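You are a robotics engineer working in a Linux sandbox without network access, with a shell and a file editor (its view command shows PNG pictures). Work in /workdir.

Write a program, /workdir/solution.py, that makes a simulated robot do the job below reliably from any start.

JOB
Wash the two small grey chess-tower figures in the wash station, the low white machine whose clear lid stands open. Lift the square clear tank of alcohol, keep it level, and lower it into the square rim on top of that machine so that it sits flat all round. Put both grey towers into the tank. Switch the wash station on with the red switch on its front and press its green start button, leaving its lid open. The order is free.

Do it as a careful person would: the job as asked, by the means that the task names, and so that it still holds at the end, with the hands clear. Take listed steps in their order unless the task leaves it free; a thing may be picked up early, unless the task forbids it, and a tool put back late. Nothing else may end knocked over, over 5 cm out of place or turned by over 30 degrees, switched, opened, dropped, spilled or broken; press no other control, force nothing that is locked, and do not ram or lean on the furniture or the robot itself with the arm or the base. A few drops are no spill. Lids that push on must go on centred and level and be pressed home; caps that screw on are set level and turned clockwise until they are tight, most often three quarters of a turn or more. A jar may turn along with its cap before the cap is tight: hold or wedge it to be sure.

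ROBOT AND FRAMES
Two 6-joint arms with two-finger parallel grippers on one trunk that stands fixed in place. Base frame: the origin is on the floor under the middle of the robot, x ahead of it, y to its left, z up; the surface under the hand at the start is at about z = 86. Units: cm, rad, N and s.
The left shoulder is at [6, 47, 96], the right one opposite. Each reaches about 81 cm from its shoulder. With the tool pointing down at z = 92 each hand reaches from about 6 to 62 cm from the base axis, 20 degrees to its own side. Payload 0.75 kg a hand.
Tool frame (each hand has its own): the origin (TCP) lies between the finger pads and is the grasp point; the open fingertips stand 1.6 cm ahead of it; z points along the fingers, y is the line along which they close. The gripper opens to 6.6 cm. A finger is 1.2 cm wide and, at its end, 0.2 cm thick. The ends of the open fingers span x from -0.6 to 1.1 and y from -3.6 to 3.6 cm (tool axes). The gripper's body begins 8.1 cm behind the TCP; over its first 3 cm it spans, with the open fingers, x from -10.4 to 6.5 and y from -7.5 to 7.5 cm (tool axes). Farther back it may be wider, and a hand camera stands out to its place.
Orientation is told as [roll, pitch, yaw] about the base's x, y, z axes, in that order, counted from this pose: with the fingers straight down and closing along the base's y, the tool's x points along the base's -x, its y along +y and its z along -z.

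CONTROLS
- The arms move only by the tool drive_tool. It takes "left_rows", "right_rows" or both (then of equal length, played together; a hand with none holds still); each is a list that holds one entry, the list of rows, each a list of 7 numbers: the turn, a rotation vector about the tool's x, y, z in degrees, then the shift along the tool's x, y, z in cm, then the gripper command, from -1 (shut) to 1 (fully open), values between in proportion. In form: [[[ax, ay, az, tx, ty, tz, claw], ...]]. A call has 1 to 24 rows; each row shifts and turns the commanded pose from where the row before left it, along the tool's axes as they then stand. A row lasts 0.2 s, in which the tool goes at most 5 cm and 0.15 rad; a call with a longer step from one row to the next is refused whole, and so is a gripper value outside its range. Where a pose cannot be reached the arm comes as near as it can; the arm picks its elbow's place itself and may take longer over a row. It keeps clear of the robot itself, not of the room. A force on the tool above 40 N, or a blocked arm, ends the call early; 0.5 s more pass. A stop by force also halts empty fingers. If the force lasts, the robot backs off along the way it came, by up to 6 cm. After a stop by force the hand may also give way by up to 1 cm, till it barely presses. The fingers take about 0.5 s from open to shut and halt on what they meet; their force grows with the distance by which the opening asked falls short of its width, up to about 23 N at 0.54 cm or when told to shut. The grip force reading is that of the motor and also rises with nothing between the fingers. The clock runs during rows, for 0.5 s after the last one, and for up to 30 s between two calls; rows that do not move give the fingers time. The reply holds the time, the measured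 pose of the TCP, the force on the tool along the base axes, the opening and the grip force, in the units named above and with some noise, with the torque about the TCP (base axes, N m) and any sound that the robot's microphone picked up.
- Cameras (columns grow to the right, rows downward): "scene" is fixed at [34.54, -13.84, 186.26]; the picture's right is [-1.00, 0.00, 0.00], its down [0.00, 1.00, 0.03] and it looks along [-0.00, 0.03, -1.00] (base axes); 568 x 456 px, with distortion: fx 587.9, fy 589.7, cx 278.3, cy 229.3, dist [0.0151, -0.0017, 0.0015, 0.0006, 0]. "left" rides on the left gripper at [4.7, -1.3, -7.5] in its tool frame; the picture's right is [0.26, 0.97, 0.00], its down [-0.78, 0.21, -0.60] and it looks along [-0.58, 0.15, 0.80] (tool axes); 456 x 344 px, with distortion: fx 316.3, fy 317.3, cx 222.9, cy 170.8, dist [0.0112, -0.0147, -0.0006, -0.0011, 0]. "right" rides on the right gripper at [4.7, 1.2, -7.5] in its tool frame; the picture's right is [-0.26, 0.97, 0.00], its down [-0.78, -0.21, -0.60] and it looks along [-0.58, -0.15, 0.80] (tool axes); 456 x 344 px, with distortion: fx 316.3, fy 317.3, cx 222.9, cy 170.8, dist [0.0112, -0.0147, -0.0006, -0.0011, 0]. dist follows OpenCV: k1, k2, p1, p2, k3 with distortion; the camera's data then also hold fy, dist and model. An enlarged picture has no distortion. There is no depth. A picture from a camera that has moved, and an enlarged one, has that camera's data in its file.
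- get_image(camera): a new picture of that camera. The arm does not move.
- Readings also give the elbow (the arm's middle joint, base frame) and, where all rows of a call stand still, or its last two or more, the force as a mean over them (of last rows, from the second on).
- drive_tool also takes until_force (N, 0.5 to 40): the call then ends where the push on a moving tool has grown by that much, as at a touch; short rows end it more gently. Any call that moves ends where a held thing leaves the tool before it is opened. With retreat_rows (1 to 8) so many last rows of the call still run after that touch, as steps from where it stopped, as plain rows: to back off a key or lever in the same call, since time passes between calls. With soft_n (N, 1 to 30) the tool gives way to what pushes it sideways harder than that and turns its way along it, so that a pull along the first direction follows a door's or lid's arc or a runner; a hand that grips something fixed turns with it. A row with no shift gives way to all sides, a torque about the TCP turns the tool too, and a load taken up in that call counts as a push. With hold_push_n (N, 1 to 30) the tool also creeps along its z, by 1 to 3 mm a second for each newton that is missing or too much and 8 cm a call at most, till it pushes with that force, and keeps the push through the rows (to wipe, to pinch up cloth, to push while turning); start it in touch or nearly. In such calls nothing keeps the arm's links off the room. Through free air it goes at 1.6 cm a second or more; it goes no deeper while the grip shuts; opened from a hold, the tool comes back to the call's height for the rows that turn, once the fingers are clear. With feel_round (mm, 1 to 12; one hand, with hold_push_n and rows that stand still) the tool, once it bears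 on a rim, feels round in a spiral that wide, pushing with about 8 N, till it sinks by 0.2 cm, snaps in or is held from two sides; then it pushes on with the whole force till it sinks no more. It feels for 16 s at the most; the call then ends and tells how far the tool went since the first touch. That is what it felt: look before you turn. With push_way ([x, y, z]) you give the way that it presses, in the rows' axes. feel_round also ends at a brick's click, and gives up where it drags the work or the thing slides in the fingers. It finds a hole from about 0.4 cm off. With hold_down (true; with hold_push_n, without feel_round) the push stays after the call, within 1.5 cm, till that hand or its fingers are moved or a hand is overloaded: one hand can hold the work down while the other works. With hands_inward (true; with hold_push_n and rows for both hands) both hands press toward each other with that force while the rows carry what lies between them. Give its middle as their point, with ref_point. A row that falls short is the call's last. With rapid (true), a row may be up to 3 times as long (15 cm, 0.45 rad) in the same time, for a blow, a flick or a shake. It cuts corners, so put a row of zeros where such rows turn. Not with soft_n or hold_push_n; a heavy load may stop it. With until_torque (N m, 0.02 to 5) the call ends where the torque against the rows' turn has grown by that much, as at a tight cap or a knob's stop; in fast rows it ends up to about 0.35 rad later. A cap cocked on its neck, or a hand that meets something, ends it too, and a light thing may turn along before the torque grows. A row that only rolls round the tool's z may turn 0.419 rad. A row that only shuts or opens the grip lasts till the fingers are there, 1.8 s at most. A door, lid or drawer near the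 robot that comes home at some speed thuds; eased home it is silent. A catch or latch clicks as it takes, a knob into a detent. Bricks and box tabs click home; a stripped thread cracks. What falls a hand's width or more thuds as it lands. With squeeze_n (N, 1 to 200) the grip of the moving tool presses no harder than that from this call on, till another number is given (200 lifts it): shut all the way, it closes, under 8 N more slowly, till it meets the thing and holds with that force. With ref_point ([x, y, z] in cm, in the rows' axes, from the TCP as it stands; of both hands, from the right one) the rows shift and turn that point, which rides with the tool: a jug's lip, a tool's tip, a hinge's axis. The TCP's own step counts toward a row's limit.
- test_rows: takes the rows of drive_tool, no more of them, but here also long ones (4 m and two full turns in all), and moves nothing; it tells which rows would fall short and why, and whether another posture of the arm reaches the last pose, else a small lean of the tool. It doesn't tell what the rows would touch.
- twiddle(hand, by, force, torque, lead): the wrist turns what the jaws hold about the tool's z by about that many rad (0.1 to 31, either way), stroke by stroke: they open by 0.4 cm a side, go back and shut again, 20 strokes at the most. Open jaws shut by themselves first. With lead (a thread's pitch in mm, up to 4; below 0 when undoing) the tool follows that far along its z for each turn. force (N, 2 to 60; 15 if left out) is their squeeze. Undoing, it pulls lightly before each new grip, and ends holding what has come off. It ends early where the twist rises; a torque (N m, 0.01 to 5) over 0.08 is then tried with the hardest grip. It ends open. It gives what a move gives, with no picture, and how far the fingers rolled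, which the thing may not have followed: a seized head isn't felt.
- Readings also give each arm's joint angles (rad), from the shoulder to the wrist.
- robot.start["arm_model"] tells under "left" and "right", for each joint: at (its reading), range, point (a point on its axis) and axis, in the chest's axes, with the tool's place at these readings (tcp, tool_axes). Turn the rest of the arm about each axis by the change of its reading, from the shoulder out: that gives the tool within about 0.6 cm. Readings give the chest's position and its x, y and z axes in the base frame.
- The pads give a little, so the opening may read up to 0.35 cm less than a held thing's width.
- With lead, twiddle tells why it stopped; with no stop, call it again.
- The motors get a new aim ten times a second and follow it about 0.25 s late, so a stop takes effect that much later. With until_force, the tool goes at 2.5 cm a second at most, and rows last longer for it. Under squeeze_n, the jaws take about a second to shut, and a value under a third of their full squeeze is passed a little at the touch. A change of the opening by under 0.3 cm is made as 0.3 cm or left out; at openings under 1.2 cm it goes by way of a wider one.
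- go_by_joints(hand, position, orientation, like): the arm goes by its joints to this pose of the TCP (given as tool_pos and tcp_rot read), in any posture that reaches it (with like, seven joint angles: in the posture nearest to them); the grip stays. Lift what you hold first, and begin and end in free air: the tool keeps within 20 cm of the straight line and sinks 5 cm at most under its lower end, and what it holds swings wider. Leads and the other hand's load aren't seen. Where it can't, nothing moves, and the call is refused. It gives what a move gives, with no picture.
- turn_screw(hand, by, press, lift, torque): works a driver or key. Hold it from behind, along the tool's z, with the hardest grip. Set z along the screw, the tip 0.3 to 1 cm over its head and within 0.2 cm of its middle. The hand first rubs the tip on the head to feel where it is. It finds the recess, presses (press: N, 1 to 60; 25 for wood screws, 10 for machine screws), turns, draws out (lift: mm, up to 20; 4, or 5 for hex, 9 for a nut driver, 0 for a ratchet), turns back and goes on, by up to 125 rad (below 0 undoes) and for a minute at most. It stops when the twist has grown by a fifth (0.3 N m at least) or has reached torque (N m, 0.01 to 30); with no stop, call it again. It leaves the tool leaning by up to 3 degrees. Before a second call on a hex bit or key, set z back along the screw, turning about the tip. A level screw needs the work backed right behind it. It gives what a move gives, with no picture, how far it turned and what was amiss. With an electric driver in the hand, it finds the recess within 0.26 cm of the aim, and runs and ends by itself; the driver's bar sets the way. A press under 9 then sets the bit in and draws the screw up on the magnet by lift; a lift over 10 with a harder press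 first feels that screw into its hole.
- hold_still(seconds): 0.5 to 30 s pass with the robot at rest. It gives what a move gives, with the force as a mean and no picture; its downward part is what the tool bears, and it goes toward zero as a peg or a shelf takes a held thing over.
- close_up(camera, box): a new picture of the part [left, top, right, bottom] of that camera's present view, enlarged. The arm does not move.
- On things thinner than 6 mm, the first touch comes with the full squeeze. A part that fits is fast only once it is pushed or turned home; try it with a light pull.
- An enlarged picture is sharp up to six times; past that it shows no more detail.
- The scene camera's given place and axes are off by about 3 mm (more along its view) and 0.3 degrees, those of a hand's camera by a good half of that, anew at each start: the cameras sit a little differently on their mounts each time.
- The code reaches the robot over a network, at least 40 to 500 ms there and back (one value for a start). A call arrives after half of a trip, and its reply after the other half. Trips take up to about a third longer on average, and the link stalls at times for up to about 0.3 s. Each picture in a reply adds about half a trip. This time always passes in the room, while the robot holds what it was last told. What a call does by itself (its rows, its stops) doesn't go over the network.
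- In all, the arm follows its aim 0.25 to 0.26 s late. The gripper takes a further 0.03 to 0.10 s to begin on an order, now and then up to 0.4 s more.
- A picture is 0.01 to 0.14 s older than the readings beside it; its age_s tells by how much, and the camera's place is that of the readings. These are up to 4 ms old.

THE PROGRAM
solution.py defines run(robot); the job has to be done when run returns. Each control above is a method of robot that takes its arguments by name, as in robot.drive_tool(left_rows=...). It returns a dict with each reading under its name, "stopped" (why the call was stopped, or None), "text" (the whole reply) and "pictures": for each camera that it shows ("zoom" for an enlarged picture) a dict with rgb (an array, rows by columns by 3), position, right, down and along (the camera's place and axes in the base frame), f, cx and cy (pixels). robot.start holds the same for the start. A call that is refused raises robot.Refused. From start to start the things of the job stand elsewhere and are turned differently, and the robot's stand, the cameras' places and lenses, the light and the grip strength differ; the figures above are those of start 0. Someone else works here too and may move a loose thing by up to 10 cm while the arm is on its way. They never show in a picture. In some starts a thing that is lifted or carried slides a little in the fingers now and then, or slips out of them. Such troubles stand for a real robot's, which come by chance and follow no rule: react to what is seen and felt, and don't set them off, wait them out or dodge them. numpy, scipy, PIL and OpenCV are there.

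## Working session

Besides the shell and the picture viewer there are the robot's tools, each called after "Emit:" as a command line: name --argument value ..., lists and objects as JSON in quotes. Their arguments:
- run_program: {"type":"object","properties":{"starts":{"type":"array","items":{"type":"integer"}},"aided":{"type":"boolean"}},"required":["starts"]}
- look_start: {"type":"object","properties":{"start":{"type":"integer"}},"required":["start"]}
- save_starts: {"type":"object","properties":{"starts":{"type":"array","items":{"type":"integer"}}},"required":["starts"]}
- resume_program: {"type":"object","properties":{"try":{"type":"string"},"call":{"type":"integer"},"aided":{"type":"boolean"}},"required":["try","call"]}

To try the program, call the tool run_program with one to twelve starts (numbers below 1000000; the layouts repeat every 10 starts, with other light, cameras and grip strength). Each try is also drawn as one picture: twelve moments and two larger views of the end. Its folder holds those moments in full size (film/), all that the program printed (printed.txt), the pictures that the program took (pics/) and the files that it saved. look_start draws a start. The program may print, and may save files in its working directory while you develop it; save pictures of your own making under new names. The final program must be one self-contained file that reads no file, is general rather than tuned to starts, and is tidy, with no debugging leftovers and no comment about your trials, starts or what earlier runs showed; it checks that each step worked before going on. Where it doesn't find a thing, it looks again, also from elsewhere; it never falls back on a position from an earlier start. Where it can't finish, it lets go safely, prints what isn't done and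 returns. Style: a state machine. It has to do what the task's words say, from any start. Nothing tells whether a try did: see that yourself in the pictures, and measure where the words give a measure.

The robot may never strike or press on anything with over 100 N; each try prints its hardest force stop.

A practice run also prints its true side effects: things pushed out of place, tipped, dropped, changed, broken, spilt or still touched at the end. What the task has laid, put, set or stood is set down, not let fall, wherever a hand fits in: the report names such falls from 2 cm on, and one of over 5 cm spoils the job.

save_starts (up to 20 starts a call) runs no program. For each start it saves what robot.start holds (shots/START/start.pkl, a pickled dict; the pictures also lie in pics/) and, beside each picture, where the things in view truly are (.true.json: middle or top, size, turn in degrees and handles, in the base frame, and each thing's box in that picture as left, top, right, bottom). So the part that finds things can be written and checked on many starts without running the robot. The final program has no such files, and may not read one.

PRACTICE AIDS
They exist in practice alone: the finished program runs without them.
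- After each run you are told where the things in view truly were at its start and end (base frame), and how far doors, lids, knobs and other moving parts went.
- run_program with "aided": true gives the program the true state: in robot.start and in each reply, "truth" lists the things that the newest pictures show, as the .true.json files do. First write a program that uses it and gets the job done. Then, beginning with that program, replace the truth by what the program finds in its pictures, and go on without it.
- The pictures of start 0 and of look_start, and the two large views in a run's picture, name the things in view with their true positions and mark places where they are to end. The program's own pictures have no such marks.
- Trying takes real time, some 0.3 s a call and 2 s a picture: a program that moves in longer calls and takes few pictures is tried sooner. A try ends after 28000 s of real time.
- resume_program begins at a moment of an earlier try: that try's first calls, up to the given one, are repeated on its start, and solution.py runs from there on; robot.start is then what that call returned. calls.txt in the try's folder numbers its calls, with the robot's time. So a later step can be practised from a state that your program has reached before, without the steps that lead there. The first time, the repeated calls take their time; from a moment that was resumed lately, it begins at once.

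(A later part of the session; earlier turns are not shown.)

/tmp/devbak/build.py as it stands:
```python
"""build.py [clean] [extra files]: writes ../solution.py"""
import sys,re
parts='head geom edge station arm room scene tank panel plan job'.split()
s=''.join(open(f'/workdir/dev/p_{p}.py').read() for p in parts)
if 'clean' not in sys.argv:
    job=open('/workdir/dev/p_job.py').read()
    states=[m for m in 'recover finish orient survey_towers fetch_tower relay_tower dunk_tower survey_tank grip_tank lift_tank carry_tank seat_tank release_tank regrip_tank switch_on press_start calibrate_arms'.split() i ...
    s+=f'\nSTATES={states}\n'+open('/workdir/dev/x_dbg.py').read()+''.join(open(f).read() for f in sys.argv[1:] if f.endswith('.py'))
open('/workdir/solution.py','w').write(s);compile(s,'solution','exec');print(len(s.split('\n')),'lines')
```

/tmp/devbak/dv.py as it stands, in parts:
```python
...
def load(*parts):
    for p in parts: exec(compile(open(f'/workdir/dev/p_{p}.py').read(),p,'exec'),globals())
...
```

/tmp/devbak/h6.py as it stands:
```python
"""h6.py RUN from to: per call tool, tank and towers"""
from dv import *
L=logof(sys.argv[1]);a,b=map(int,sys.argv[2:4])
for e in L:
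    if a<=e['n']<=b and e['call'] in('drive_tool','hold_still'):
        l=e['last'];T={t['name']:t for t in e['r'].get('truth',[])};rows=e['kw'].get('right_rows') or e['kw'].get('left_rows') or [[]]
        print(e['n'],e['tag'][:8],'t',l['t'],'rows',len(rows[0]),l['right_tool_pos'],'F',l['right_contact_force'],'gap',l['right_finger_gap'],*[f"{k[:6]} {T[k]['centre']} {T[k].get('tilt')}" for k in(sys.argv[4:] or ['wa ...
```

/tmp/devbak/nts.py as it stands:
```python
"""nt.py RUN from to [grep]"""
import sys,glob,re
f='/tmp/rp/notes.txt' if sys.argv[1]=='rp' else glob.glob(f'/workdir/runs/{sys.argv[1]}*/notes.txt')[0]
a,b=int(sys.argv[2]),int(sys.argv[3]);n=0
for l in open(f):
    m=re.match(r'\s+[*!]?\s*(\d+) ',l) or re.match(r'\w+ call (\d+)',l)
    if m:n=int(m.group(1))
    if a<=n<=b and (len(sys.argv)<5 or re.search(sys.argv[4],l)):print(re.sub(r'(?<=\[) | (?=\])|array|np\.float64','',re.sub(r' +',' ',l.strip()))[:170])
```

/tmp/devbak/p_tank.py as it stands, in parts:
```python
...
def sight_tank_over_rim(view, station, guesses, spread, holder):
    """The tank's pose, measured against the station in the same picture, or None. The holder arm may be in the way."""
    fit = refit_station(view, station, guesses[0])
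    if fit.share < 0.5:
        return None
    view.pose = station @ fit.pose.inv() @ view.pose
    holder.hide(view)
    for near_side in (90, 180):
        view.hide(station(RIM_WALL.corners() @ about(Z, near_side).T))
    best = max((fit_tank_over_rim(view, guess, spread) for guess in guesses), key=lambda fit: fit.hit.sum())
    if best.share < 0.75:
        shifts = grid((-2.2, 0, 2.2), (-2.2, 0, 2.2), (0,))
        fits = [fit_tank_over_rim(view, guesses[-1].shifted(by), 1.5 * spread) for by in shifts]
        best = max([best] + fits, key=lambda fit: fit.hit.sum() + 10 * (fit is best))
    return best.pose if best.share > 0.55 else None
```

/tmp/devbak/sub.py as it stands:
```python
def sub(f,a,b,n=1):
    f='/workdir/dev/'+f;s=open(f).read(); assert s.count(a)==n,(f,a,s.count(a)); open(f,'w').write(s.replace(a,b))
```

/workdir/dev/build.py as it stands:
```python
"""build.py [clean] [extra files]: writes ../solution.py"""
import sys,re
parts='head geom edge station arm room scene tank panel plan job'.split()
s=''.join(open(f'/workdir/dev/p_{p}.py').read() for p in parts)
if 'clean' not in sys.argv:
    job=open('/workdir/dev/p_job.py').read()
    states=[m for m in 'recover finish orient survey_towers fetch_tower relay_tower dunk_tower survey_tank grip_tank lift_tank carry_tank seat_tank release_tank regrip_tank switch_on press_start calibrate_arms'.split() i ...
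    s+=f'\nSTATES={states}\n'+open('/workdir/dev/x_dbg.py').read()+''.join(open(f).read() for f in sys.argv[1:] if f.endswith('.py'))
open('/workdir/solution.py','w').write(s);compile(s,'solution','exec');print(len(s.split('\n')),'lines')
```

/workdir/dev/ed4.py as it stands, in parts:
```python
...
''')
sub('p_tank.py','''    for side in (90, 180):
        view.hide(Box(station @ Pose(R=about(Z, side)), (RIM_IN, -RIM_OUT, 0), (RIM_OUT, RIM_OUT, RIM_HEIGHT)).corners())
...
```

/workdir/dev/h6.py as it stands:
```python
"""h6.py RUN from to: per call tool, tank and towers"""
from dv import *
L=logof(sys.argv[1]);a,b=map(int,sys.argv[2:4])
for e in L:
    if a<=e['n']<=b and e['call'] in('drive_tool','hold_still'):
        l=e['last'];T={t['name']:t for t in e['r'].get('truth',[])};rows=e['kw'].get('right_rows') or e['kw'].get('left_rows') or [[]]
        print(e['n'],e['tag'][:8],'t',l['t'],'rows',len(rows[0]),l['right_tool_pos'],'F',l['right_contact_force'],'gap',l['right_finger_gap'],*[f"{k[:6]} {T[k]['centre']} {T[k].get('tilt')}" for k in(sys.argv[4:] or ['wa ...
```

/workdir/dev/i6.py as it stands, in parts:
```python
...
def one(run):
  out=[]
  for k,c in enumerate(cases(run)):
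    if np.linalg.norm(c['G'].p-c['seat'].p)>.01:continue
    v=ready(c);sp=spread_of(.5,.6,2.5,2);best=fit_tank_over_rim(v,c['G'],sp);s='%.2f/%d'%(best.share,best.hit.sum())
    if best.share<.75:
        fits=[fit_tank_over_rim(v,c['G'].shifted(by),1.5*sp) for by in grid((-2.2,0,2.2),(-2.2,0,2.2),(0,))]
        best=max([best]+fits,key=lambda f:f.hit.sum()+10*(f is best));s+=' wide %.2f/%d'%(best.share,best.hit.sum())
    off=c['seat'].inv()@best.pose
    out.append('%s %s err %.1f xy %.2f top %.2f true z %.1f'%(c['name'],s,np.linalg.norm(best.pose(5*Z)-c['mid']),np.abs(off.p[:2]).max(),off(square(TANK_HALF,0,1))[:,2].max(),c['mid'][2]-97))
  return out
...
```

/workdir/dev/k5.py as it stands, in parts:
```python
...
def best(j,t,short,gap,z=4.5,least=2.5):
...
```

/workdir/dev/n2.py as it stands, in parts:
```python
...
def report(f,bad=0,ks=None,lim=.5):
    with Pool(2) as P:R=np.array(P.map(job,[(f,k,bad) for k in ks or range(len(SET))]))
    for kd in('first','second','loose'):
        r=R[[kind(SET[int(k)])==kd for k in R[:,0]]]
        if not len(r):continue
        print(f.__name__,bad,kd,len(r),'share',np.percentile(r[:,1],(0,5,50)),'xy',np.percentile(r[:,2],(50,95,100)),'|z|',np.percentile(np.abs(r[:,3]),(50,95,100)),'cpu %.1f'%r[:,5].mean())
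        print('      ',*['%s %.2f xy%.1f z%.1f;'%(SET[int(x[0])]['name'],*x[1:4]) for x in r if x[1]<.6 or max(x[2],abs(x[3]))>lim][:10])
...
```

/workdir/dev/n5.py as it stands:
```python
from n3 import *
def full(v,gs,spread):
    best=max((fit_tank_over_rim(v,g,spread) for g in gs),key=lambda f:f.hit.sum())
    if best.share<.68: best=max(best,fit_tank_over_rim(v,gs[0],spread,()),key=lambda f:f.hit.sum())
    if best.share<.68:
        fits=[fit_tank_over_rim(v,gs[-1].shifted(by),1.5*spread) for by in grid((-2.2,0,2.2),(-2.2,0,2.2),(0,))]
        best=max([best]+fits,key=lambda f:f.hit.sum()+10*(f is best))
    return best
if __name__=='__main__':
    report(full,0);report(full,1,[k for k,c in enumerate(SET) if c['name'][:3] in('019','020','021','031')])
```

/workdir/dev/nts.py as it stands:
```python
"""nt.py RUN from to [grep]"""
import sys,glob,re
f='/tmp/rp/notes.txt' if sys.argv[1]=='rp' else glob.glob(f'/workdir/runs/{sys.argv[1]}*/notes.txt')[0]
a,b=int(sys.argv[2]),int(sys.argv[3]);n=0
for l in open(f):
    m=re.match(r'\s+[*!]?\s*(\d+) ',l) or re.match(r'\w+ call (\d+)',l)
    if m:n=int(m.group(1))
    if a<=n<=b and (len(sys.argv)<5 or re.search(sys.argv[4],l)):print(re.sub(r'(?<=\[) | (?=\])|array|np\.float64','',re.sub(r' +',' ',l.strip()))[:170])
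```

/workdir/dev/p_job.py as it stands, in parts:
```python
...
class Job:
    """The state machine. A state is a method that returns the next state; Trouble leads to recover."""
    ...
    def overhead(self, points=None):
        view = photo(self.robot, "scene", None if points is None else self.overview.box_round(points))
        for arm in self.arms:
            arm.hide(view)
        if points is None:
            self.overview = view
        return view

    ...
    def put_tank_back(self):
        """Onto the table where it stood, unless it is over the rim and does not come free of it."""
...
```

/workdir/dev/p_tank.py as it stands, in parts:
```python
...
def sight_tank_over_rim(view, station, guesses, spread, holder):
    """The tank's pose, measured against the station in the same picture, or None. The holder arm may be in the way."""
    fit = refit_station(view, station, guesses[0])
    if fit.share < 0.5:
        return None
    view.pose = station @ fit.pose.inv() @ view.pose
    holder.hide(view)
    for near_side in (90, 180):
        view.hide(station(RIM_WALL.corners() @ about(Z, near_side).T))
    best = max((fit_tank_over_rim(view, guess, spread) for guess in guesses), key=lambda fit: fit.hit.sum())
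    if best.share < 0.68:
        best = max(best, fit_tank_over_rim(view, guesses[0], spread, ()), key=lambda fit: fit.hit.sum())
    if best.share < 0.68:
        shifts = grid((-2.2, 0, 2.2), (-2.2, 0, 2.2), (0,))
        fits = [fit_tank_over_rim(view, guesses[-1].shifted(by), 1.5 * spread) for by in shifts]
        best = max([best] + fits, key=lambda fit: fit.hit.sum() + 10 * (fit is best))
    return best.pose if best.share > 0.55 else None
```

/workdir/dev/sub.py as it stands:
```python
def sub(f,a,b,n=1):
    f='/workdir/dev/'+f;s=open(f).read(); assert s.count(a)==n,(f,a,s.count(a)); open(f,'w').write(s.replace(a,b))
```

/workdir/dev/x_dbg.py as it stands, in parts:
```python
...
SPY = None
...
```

```bash
cd /workdir/dev; python - <<'EOF'
from sub import sub
sub('p_tank.py','''    if best.share < 0.68:
        shifts''','''    if best.share < 0.75:
        shifts''')
sub('n5.py',"    if best.share<.68:\n        fits","    if best.share<.75:\n        fits")
sub('n5.py',"report(full,0);report(full,1,[k for k,c in enumerate(SET) if c['name'][:3] in('019','020','021','031')])","report(full,0)")
EOF
export OMP_NUM_THREADS=1 OPENBLAS_NUM_THREADS=1; time timeout 570 python n5.py
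cat > x_resume.py <<'EOF'

class Hybrid:
    """replays the first N logged calls, then goes on with the robot"""
    def __init__(s, robot, d, n):
        s.robot, s.start, s.L, s.N, s.i, s.Refused = robot, d['start'], d['LOG'], n, 0, robot.Refused
    def __getattr__(s, name):
        def call(**kw):
            s.i += 1
            if s.i > s.N: return getattr(s.robot, name)(**kw)
            l = s.L[s.i - 1]; assert l['call'] == name, (s.i, l['call'], name)
            return l['r']
        return call
_run = run
def run(robot):
    _run(Hybrid(robot, pickle.load(open(f'/workdir/runs/{RESUME[0]}/log.pkl', 'rb')), RESUME[1]))
EOF
```

```text
full 0 first 51 share [0.54 0.67 0.74] xy [0.13 0.55 1.19] |z| [0.09 0.46 0.6 ] cpu 7.3
       020_27:121 0.69 xy0.2 z0.6; 022_16:117 0.70 xy0.6 z-0.1; 022_18:127 0.71 xy0.7 z-0.2; 022_18:144 0.54 xy1.2 z-0.2; 022_9:119 0.77 xy0.5 z0.1; 024_21:166 0.74 xy0.2 z0.6; 025_38:101 0.72 xy0.1 z0.5;
full 0 second 51 share [0.55 0.64 0.83] xy [0.13 0.41 1.22] |z| [0.09 0.77 3.43] cpu 3.7
       022_18:132 0.63 xy0.3 z3.4; 022_18:149 0.55 xy0.7 z1.2; 022_25:143 0.60 xy1.2 z3.4;
full 0 loose 106 share [0.59 0.88 0.97] xy [0.09 0.24 0.81] |z| [0.06 0.16 0.18] cpu 0.9
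       020_13:184 0.77 xy0.7 z-0.2; 022_18:139 0.59 xy0.8 z-0.1;
real	6m6.485s
user	11m1.499s
sys	0m3.059s
```

```bash
cd /workdir/dev
cat > x_exp.py <<'EOF'

RESUME = ('031_start31', 85)
WALL_GRIP = (0, 6.35, 4.8)
def stop(self):
    self.robot.hold_still(seconds=1); self.overhead(); self.put_tank_back(); self.overhead()
Job.carry_tank = stop
Job.recover = stop
EOF
python build.py x_resume.py x_exp.py
```

```text
1965 lines
```

Emit:
resume_program --try "031_start31" --call 85 --aided true

```text
start 31: the program ran to its end; ended at 163 s after 0 calls; force stops 0; side effects: none; picture: runs/032_start31/film.png
truly, at the start (base frame, cm): wash tank middle [47.0, -29.0, 91.0], turned -180.0 degrees; wash station tank seat top [51.0, -8.0, 92.0], turned -90.0 degrees; sticky tower figure middle [34.6, 5.7, 88.6], turned 50.0 degrees; washed tower figure middle [48.7, 15.4, 88.6], turned 1.0 degrees; wash station power switch middle [39.4, 0.4, 89.1], slid to 0.0 (shut 0.0, open 1.4); wash station start button middle [39.8, -15.9, 89.1], slid to -0.0 (shut 0.0, open 0.3); uv chamber power switch middle [38.6, 38.9, 89.1], slid to 0.0 (shut 0.0, open 1.4); uv chamber lid middle [49.8, 30.0, 101.7], turned to -0.0 degrees (shut 0.0, open 92.0); resin printer lid middle [50.9, -50.5, 108.3], turned to -0.0 degrees (shut 0.0, open 92.0); uv chamber middle [50.0, 30.0, 96.0], turned -90.0 degrees; wash station middle [51.0, -8.0, 89.6], turned -90.0 degrees; uv chamber start button middle [39.1, 21.6, 89.1], slid to -0.0 (shut 0.0, open 0.3); model car body middle [36.0, 75.0, 88.0], turned -90.0 degrees; model car body middle [47.0, 75.0, 88.0], turned -90.0 degrees
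truly, at the end (base frame, cm): wash tank middle [47.0, -29.0, 91.0], turned -180.0 degrees; wash station tank seat top [51.0, -8.0, 92.0], turned -90.0 degrees; sticky tower figure middle [48.9, -29.0, 91.2], turned -2.0 degrees; washed tower figure middle [43.8, -29.3, 91.2], turned 167.0 degrees; wash station power switch middle [39.4, 0.4, 89.1], slid to 0.0 (shut 0.0, open 1.4); wash station start button middle [39.8, -15.9, 89.1], slid to -0.0 (shut 0.0, open 0.3); uv chamber lid middle [49.8, 30.0, 101.7], turned to -0.0 degrees (shut 0.0, open 92.0); resin printer power switch middle [39.1, -42.1, 89.1], slid to 0.0 (shut 0.0, open 1.4); uv chamber middle [50.0, 30.0, 96.0], turned -90.0 degrees; wash station middle [51.0, -8.0, 89.6], turned -90.0 degrees; uv chamber power switch middle [38.6, 38.9, 89.1], slid to 0.0 (shut 0.0, open 1.4); resin printer lid middle [50.9, -50.5, 108.3], turned to -0.0 degrees (shut 0.0, open 92.0); resin printer middle [51.0, -55.0, 101.0], turned -90.0 degrees; wash station lid middle [68.8, -8.0, 102.9], turned to 92.0 degrees (shut 0.0, open 92.0)
truly, parts that move: wash station power switch slides from 0 (shut) to 14 (open) mm: 0 at the start, 0 to 0 on the way, 0 at the end; wash station start button slides from 0 (shut) to 3 (open) mm: -0 at the start, -0 to -0 on the way, -0 at the end; uv chamber power switch slides from 0 (shut) to 14 (open) mm: 0 at the start, 0 to 0 on the way, 0 at the end; uv chamber lid turns from 0 (shut) to 92 (open) degrees: -0 at the start, -0 to -0 on the way, -0 at the end; resin printer lid turns from 0 (shut) to 92 (open) degrees: -0 at the start, -0 to -0 on the way, -0 at the end; uv chamber start button slides from 0 (shut) to 3 (open) mm: -0 at the start, -0 to -0 on the way, -0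 at the end; wash station lid turns from 0 (shut) to 92 (open) degrees: 92 at the start, 92 to 92 on the way, 92 at the end; resin bench middle chest top drawer slides from 0 (shut) to 400 (open) mm: 0 at the start, 0 to 0 on the way, 0 at the end
fetch_tower: the tower is not where it was
 s.L[s.i - 1]; assert l['call'] == name, (s.i, l['call'], name)
                             ^^^^^^^^^^^^^^^^^
AssertionError: (40, 'drive_tool', 'hold_still')

t 70.9 calls 39 pics 17 cpu 33
```

```bash
cd /workdir/dev; cat > x_exp.py <<'EOF'

RESUME = ('031_start31', 85)
WALL_GRIP = (0, 6.35, 4.8)
_rec = Job.recover
def stop(self):
    if SPY.n < 85: return _rec(self)
    self.robot.hold_still(seconds=1); self.overhead(); self.put_tank_back(); self.overhead()
Job.carry_tank = stop
Job.recover = stop
EOF
python build.py x_resume.py x_exp.py
```

```text
1967 lines
```

Emit:
resume_program --try "031_start31" --call 85 --aided true

```text
start 31: the program ran to its end; ended at 233 s after 27 calls; force stops 0; side effects: none; picture: runs/033_start31/film.png
truly, at the start (base frame, cm): wash tank middle [47.0, -29.0, 91.0], turned -180.0 degrees; wash station tank seat top [51.0, -8.0, 92.0], turned -90.0 degrees; sticky tower figure middle [34.6, 5.7, 88.6], turned 50.0 degrees; washed tower figure middle [48.7, 15.4, 88.6], turned 1.0 degrees; wash station power switch middle [39.4, 0.4, 89.1], slid to 0.0 (shut 0.0, open 1.4); wash station start button middle [39.8, -15.9, 89.1], slid to -0.0 (shut 0.0, open 0.3); uv chamber power switch middle [38.6, 38.9, 89.1], slid to 0.0 (shut 0.0, open 1.4); uv chamber lid middle [49.8, 30.0, 101.7], turned to -0.0 degrees (shut 0.0, open 92.0); resin printer lid middle [50.9, -50.5, 108.3], turned to -0.0 degrees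 (shut 0.0, open 92.0); uv chamber middle [50.0, 30.0, 96.0], turned -90.0 degrees; wash station middle [51.0, -8.0, 89.6], turned -90.0 degrees; uv chamber start button middle [39.1, 21.6, 89.1], slid to -0.0 (shut 0.0, open 0.3); model car body middle [36.0, 75.0, 88.0], turned -90.0 degrees; model car body middle [47.0, 75.0, 88.0], turned -90.0 degrees
truly, at the end (base frame, cm): wash tank middle [47.1, -29.2, 91.0], turned 180.0 degrees; wash station tank seat top [51.0, -8.0, 92.0], turned -90.0 degrees; washed tower figure middle [43.9, -29.4, 91.2], turned 166.0 degrees; wash station power switch middle [39.4, 0.4, 89.1], slid to 0.0 (shut 0.0, open 1.4); wash station start button middle [39.8, -15.9, 89.1], slid to -0.0 (shut 0.0, open 0.3); wash station middle [51.0, -8.0, 89.6], turned -90.0 degrees; uv chamber start button middle [39.1, 21.6, 89.1], slid to -0.0 (shut 0.0, open 0.3); uv chamber lid middle [49.8, 30.0, 101.7], turned to -0.0 degrees (shut 0.0, open 92.0); wash station lid middle [68.8, -8.0, 102.9], turned to 92.0 degrees (shut 0.0, open 92.0); resin printer lid middle [50.9, -50.5, 108.3], turned to -0.0 degrees (shut 0.0, open 92.0); uv chamber middle [50.0, 30.0, 96.0], turned -90.0 degrees; resin printer middle [51.0, -55.0, 101.0], turned -90.0 degrees; uv chamber power switch middle [38.6, 38.9, 89.1], slid to 0.0 (shut 0.0, open 1.4); wash station cord middle [80.5, -13.8, 87.8]; box of nitrile gloves middle [83.0, -30.0, 89.3], turned -90.0 degrees
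truly, parts that move: wash station power switch slides from 0 (shut) to 14 (open) mm: 0 at the start, 0 to 0 on the way, 0 at the end; wash station start button slides from 0 (shut) to 3 (open) mm: -0 at the start, -0 to -0 on the way, -0 at the end; uv chamber power switch slides from 0 (shut) to 14 (open) mm: 0 at the start, 0 to 0 on the way, 0 at the end; uv chamber lid turns from 0 (shut) to 92 (open) degrees: -0 at the start, -0 to -0 on the way, -0 at the end; resin printer lid turns from 0 (shut) to 92 (open) degrees: -0 at the start, -0 to -0 on the way, -0 at the end; uv chamber start button slides from 0 (shut) to 3 (open) mm: -0 at the start, -0 to -0 on the way, -0 at the end; resin printer power switch slides from 0 (shut) to 14 (open) mm: 0 at the start, 0 to 0 on the way, 0 at the end; wash station lid turns from 0 (shut) to 92 (open) degrees: 92 at the start, 92 to 92 on the way, 92 at the end
fetch_tower: the tower is not where it was
t 233.2 calls 112 pics 36 cpu 37
```

```bash
cd /workdir/dev; python nts.py 033_start31 85 125 "^ +grip|>>>|clear" | cut -c1-170 | head -12; python h6.py 033_start31 90 115 | cut -c1-220
```

```text
85 l travel at [30.7 11.74 106.05] lag [-0.1 0. -0.6] F [-8.1, 11.6, -5.8] gap 6.59 slack 13 clear 6.5
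grip [0. 6.35 4.8] [0.39 0. -0.92] seat yaw 89.91581244509308
86 r travel at [43.07 -22.47 97.96] lag [-0.2 -0.1 -0.2] F [-9.8, -8.3, -2.3] gap 6.55 slack 17 clear 2.2
86 r reach True at [43.07 -22.47 97.96] miss [0.18 0.14 0.2] lag [-0.2 -0.1 -0.2] F [-9.8, -8.3, -2.3] gap 6.55 slack 17 clear 2.2
90 r reach True at [46.42 -22.35 90.63] miss [-0.04 0.03 0.17] lag [0.3 -0. -0.6] F [12.9, 8.8, -3.9] gap 2.75 slack 18 clear -0.1
91 r set_fingers at [46.36 -22.31 90.65] lag [0.2 0. -0.6] F [10.9, 7.8, -0.1] gap 0.27 slack 18 clear -0.1
93 r reach True at [45.72 -22.45 93.75] miss [0.64 0.13 0.9] lag [-0.4 -0.1 -1.5] F [-13.7, -13.4, -13.0] gap 0.4 slack 15 clear 2.8
94 r reach True at [46.41 -22.18 96.33] miss [-0.05 -0.14 1.06] lag [-0.4 0. -2.6] F [1.5, 1.5, -21.7] gap 0.4 slack 14 clear 4.0
95 r reach True at [46.64 -22.31 99.95] miss [-0.28 -0.01 0.17] lag [-0.1 0. -2.7] F [2.0, 1.2, -20.8] gap 0.4 slack 13 clear 3.8
96 r reach True at [46.46 -22.13 103.] miss [-0.1 -0.18 -0.14] lag [-0. 0.2 -2.6] F [1.9, 1.0, -20.9] gap 0.4 slack 11 clear 4.9
99 r reach False at [46.09 -22.37 95.44] miss [0.27 0.06 -1.28] lag [-0.3 0.2 -1.3] F [2.0, 2.2, -3.1] gap 0.4 slack 16 clear 3.8
100 r push True at [46.11 -22.38 94.66] lag [-0.3 0.1 -1.4] F [0.7, 1.8, -3.7] gap 0.4 slack 16 clear 3.6
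90 grip_tan t 200.2 rows 1 [46.71, -22.47, 90.77] F [12.9, 8.8, -3.9] gap 2.75 wash t [47.0, -29.0, 91.0] 0
91 grip_tan t 201.6 rows 3 [46.65, -22.43, 90.8] F [10.9, 7.8, -0.1] gap 0.27 wash t [47.0, -29.1, 91.0] 0
93 lift_tan t 204.3 rows 10 [45.97, -22.55, 93.84] F [-13.7, -13.4, -13.0] gap 0.4 wash t [46.1, -29.3, 94.2] 1
94 lift_tan t 206.9 rows 10 [46.66, -22.29, 96.42] F [1.5, 1.5, -21.7] gap 0.4 wash t [46.8, -29.1, 96.9] 2
95 lift_tan t 209.6 rows 10 [46.89, -22.43, 100.05] F [2.0, 1.2, -20.8] gap 0.4 wash t [47.1, -29.2, 100.5] 2
96 lift_tan t 211.8 rows 8 [46.7, -22.26, 103.1] F [1.9, 1.0, -20.9] gap 0.4 wash t [46.9, -29.0, 103.5] 1
97 lift_tan t 213.3 rows 0 [46.69, -22.23, 103.19] F [2.4, 1.5, -19.9] gap 0.4 wash t [46.9, -29.0, 103.6] 1
99 lift_tan t 217.7 rows 18 [46.34, -22.48, 95.54] F [2.0, 2.2, -3.1] gap 0.4 wash t [46.6, -29.3, 95.8] 2
100 lift_tan t 218.9 rows 3 [46.36, -22.49, 94.76] F [0.7, 1.8, -3.7] gap 0.4 wash t [46.6, -29.3, 95.0] 2
101 lift_tan t 220.1 rows 3 [46.34, -22.52, 94.22] F [1.7, 1.3, -2.7] gap 0.4 wash t [46.6, -29.3, 94.5] 2
102 lift_tan t 221.2 rows 3 [46.32, -22.55, 93.43] F [1.0, 1.6, -3.0] gap 0.4 wash t [46.6, -29.4, 93.7] 2
103 lift_tan t 222.4 rows 3 [46.37, -22.55, 92.67] F [1.2, 2.2, -3.3] gap 0.4 wash t [46.7, -29.4, 93.0] 2
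104 lift_tan t 223.6 rows 3 [46.36, -22.55, 91.96] F [0.4, 1.5, -3.8] gap 0.4 wash t [46.7, -29.4, 92.3] 2
105 lift_tan t 224.8 rows 3 [46.34, -22.58, 91.27] F [2.1, 0.6, -3.0] gap 0.4 wash t [46.6, -29.4, 91.6] 2
106 lift_tan t 226.1 rows 3 [46.44, -22.52, 90.95] F [2.0, 3.1, 3.3] gap 0.4 wash t [46.7, -29.3, 91.3] 2
107 lift_tan t 227.4 rows 3 [46.56, -22.55, 90.69] F [1.5, 3.4, 8.2] gap 0.38 wash t [46.9, -29.3, 91.0] 0
108 lift_tan t 228.6 rows 3 [46.85, -22.51, 90.71] F [0.8, 3.6, 14.0] gap 0.32 wash t [47.1, -29.2, 91.0] 0
109 lift_tan t 229.7 rows 2 [46.88, -22.58, 90.78] F [6.3, 5.2, 2.2] gap 0.29 wash t [47.1, -29.2, 91.0] 0
110 lift_tan t 231.0 rows 3 [46.81, -22.55, 90.71] F [6.9, 5.8, 1.1] gap 2.79 wash t [47.1, -29.2, 91.0] 0
111 lift_tan t 233.2 rows 8 [43.59, -22.79, 97.22] F [0.1, -0.7, -8.8] gap 2.79 wash t [47.1, -29.2, 91.0] 0
```

```bash
cd /workdir/dev; sed -i 's/6.35, 4.8/6.35, 6.5/' x_exp.py; python build.py x_resume.py x_exp.py
```

```text
1967 lines
```

Emit:
resume_program --try "031_start31" --call 85 --aided true

```text
start 31: the program ran to its end; ended at 233 s after 27 calls; force stops 0; side effects: none; picture: runs/034_start31/film.png
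truly, at the start (base frame, cm): wash tank middle [47.0, -29.0, 91.0], turned -180.0 degrees; wash station tank seat top [51.0, -8.0, 92.0], turned -90.0 degrees; sticky tower figure middle [34.6, 5.7, 88.6], turned 50.0 degrees; washed tower figure middle [48.7, 15.4, 88.6], turned 1.0 degrees; wash station power switch middle [39.4, 0.4, 89.1], slid to 0.0 (shut 0.0, open 1.4); wash station start button middle [39.8, -15.9, 89.1], slid to -0.0 (shut 0.0, open 0.3); uv chamber power switch middle [38.6, 38.9, 89.1], slid to 0.0 (shut 0.0, open 1.4); uv chamber lid middle [49.8, 30.0, 101.7], turned to -0.0 degrees (shut 0.0, open 92.0); resin printer lid middle [50.9, -50.5, 108.3], turned to -0.0 degrees (shut 0.0, open 92.0); uv chamber middle [50.0, 30.0, 96.0], turned -90.0 degrees; wash station middle [51.0, -8.0, 89.6], turned -90.0 degrees; uv chamber start button middle [39.1, 21.6, 89.1], slid to -0.0 (shut 0.0, open 0.3); model car body middle [36.0, 75.0, 88.0], turned -90.0 degrees; model car body middle [47.0, 75.0, 88.0], turned -90.0 degrees
truly, at the end (base frame, cm): wash tank middle [47.0, -29.1, 91.0], turned 179.0 degrees; wash station tank seat top [51.0, -8.0, 92.0], turned -90.0 degrees; sticky tower figure middle [48.9, -29.1, 91.2], turned -2.0 degrees; washed tower figure middle [43.7, -29.4, 91.2], turned 166.0 degrees; wash station power switch middle [39.4, 0.4, 89.1], slid to 0.0 (shut 0.0, open 1.4); wash station start button middle [39.8, -15.9, 89.1], slid to -0.0 (shut 0.0, open 0.3); wash station middle [51.0, -8.0, 89.6], turned -90.0 degrees; uv chamber start button middle [39.1, 21.6, 89.1], slid to -0.0 (shut 0.0, open 0.3); uv chamber lid middle [49.8, 30.0, 101.7], turned to -0.0 degrees (shut 0.0, open 92.0); wash station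 lid middle [68.8, -8.0, 102.9], turned to 92.0 degrees (shut 0.0, open 92.0); resin printer lid middle [50.9, -50.5, 108.3], turned to -0.0 degrees (shut 0.0, open 92.0); uv chamber middle [50.0, 30.0, 96.0], turned -90.0 degrees; resin printer middle [51.0, -55.0, 101.0], turned -90.0 degrees; uv chamber power switch middle [38.6, 38.9, 89.1], slid to 0.0 (shut 0.0, open 1.4); wash station cord middle [80.5, -13.8, 87.8]; box of nitrile gloves middle [83.0, -30.0, 89.3], turned -90.0 degrees
truly, parts that move: wash station power switch slides from 0 (shut) to 14 (open) mm: 0 at the start, 0 to 0 on the way, 0 at the end; wash station start button slides from 0 (shut) to 3 (open) mm: -0 at the start, -0 to -0 on the way, -0 at the end; uv chamber power switch slides from 0 (shut) to 14 (open) mm: 0 at the start, 0 to 0 on the way, 0 at the end; uv chamber lid turns from 0 (shut) to 92 (open) degrees: -0 at the start, -0 to -0 on the way, -0 at the end; resin printer lid turns from 0 (shut) to 92 (open) degrees: -0 at the start, -0 to -0 on the way, -0 at the end; uv chamber start button slides from 0 (shut) to 3 (open) mm: -0 at the start, -0 to -0 on the way, -0 at the end; resin printer power switch slides from 0 (shut) to 14 (open) mm: 0 at the start, 0 to 0 on the way, 0 at the end; wash station lid turns from 0 (shut) to 92 (open) degrees: 92 at the start, 92 to 92 on the way, 92 at the end
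fetch_tower: the tower is not where it was
t 232.9 calls 112 pics 36 cpu 44
```

```bash
cd /workdir/dev; python h6.py 034_start31 90 99 | cut -c1-220
```

```text
90 grip_tan t 199.6 rows 1 [46.72, -22.37, 92.72] F [-6.1, -4.9, 2.5] gap 2.75 wash t [47.0, -29.0, 91.0] 0
91 grip_tan t 200.9 rows 3 [46.73, -22.35, 92.69] F [-9.9, -6.6, 0.4] gap 0.27 wash t [47.0, -29.0, 91.0] 0
93 lift_tan t 203.7 rows 10 [46.21, -22.55, 95.27] F [-11.3, -12.3, -12.4] gap 0.4 wash t [46.3, -29.4, 93.7] 1
94 lift_tan t 206.5 rows 11 [46.88, -22.21, 98.39] F [2.0, 1.0, -21.9] gap 0.4 wash t [47.0, -29.0, 96.9] 1
95 lift_tan t 209.1 rows 10 [46.98, -22.15, 101.98] F [1.9, 1.7, -20.8] gap 0.4 wash t [47.2, -28.9, 100.3] 1
96 lift_tan t 211.3 rows 8 [46.82, -22.32, 104.9] F [2.2, 1.6, -20.8] gap 0.4 wash t [47.0, -29.1, 103.2] 1
97 lift_tan t 212.9 rows 0 [46.82, -22.29, 105.01] F [3.0, 2.6, -19.8] gap 0.4 wash t [47.0, -29.1, 103.3] 1
99 lift_tan t 217.2 rows 18 [46.35, -22.44, 97.42] F [1.7, 1.4, -3.6] gap 0.4 wash t [46.6, -29.2, 95.7] 2
```

```bash
cd /workdir/dev; python build.py
```

```text
1943 lines
```

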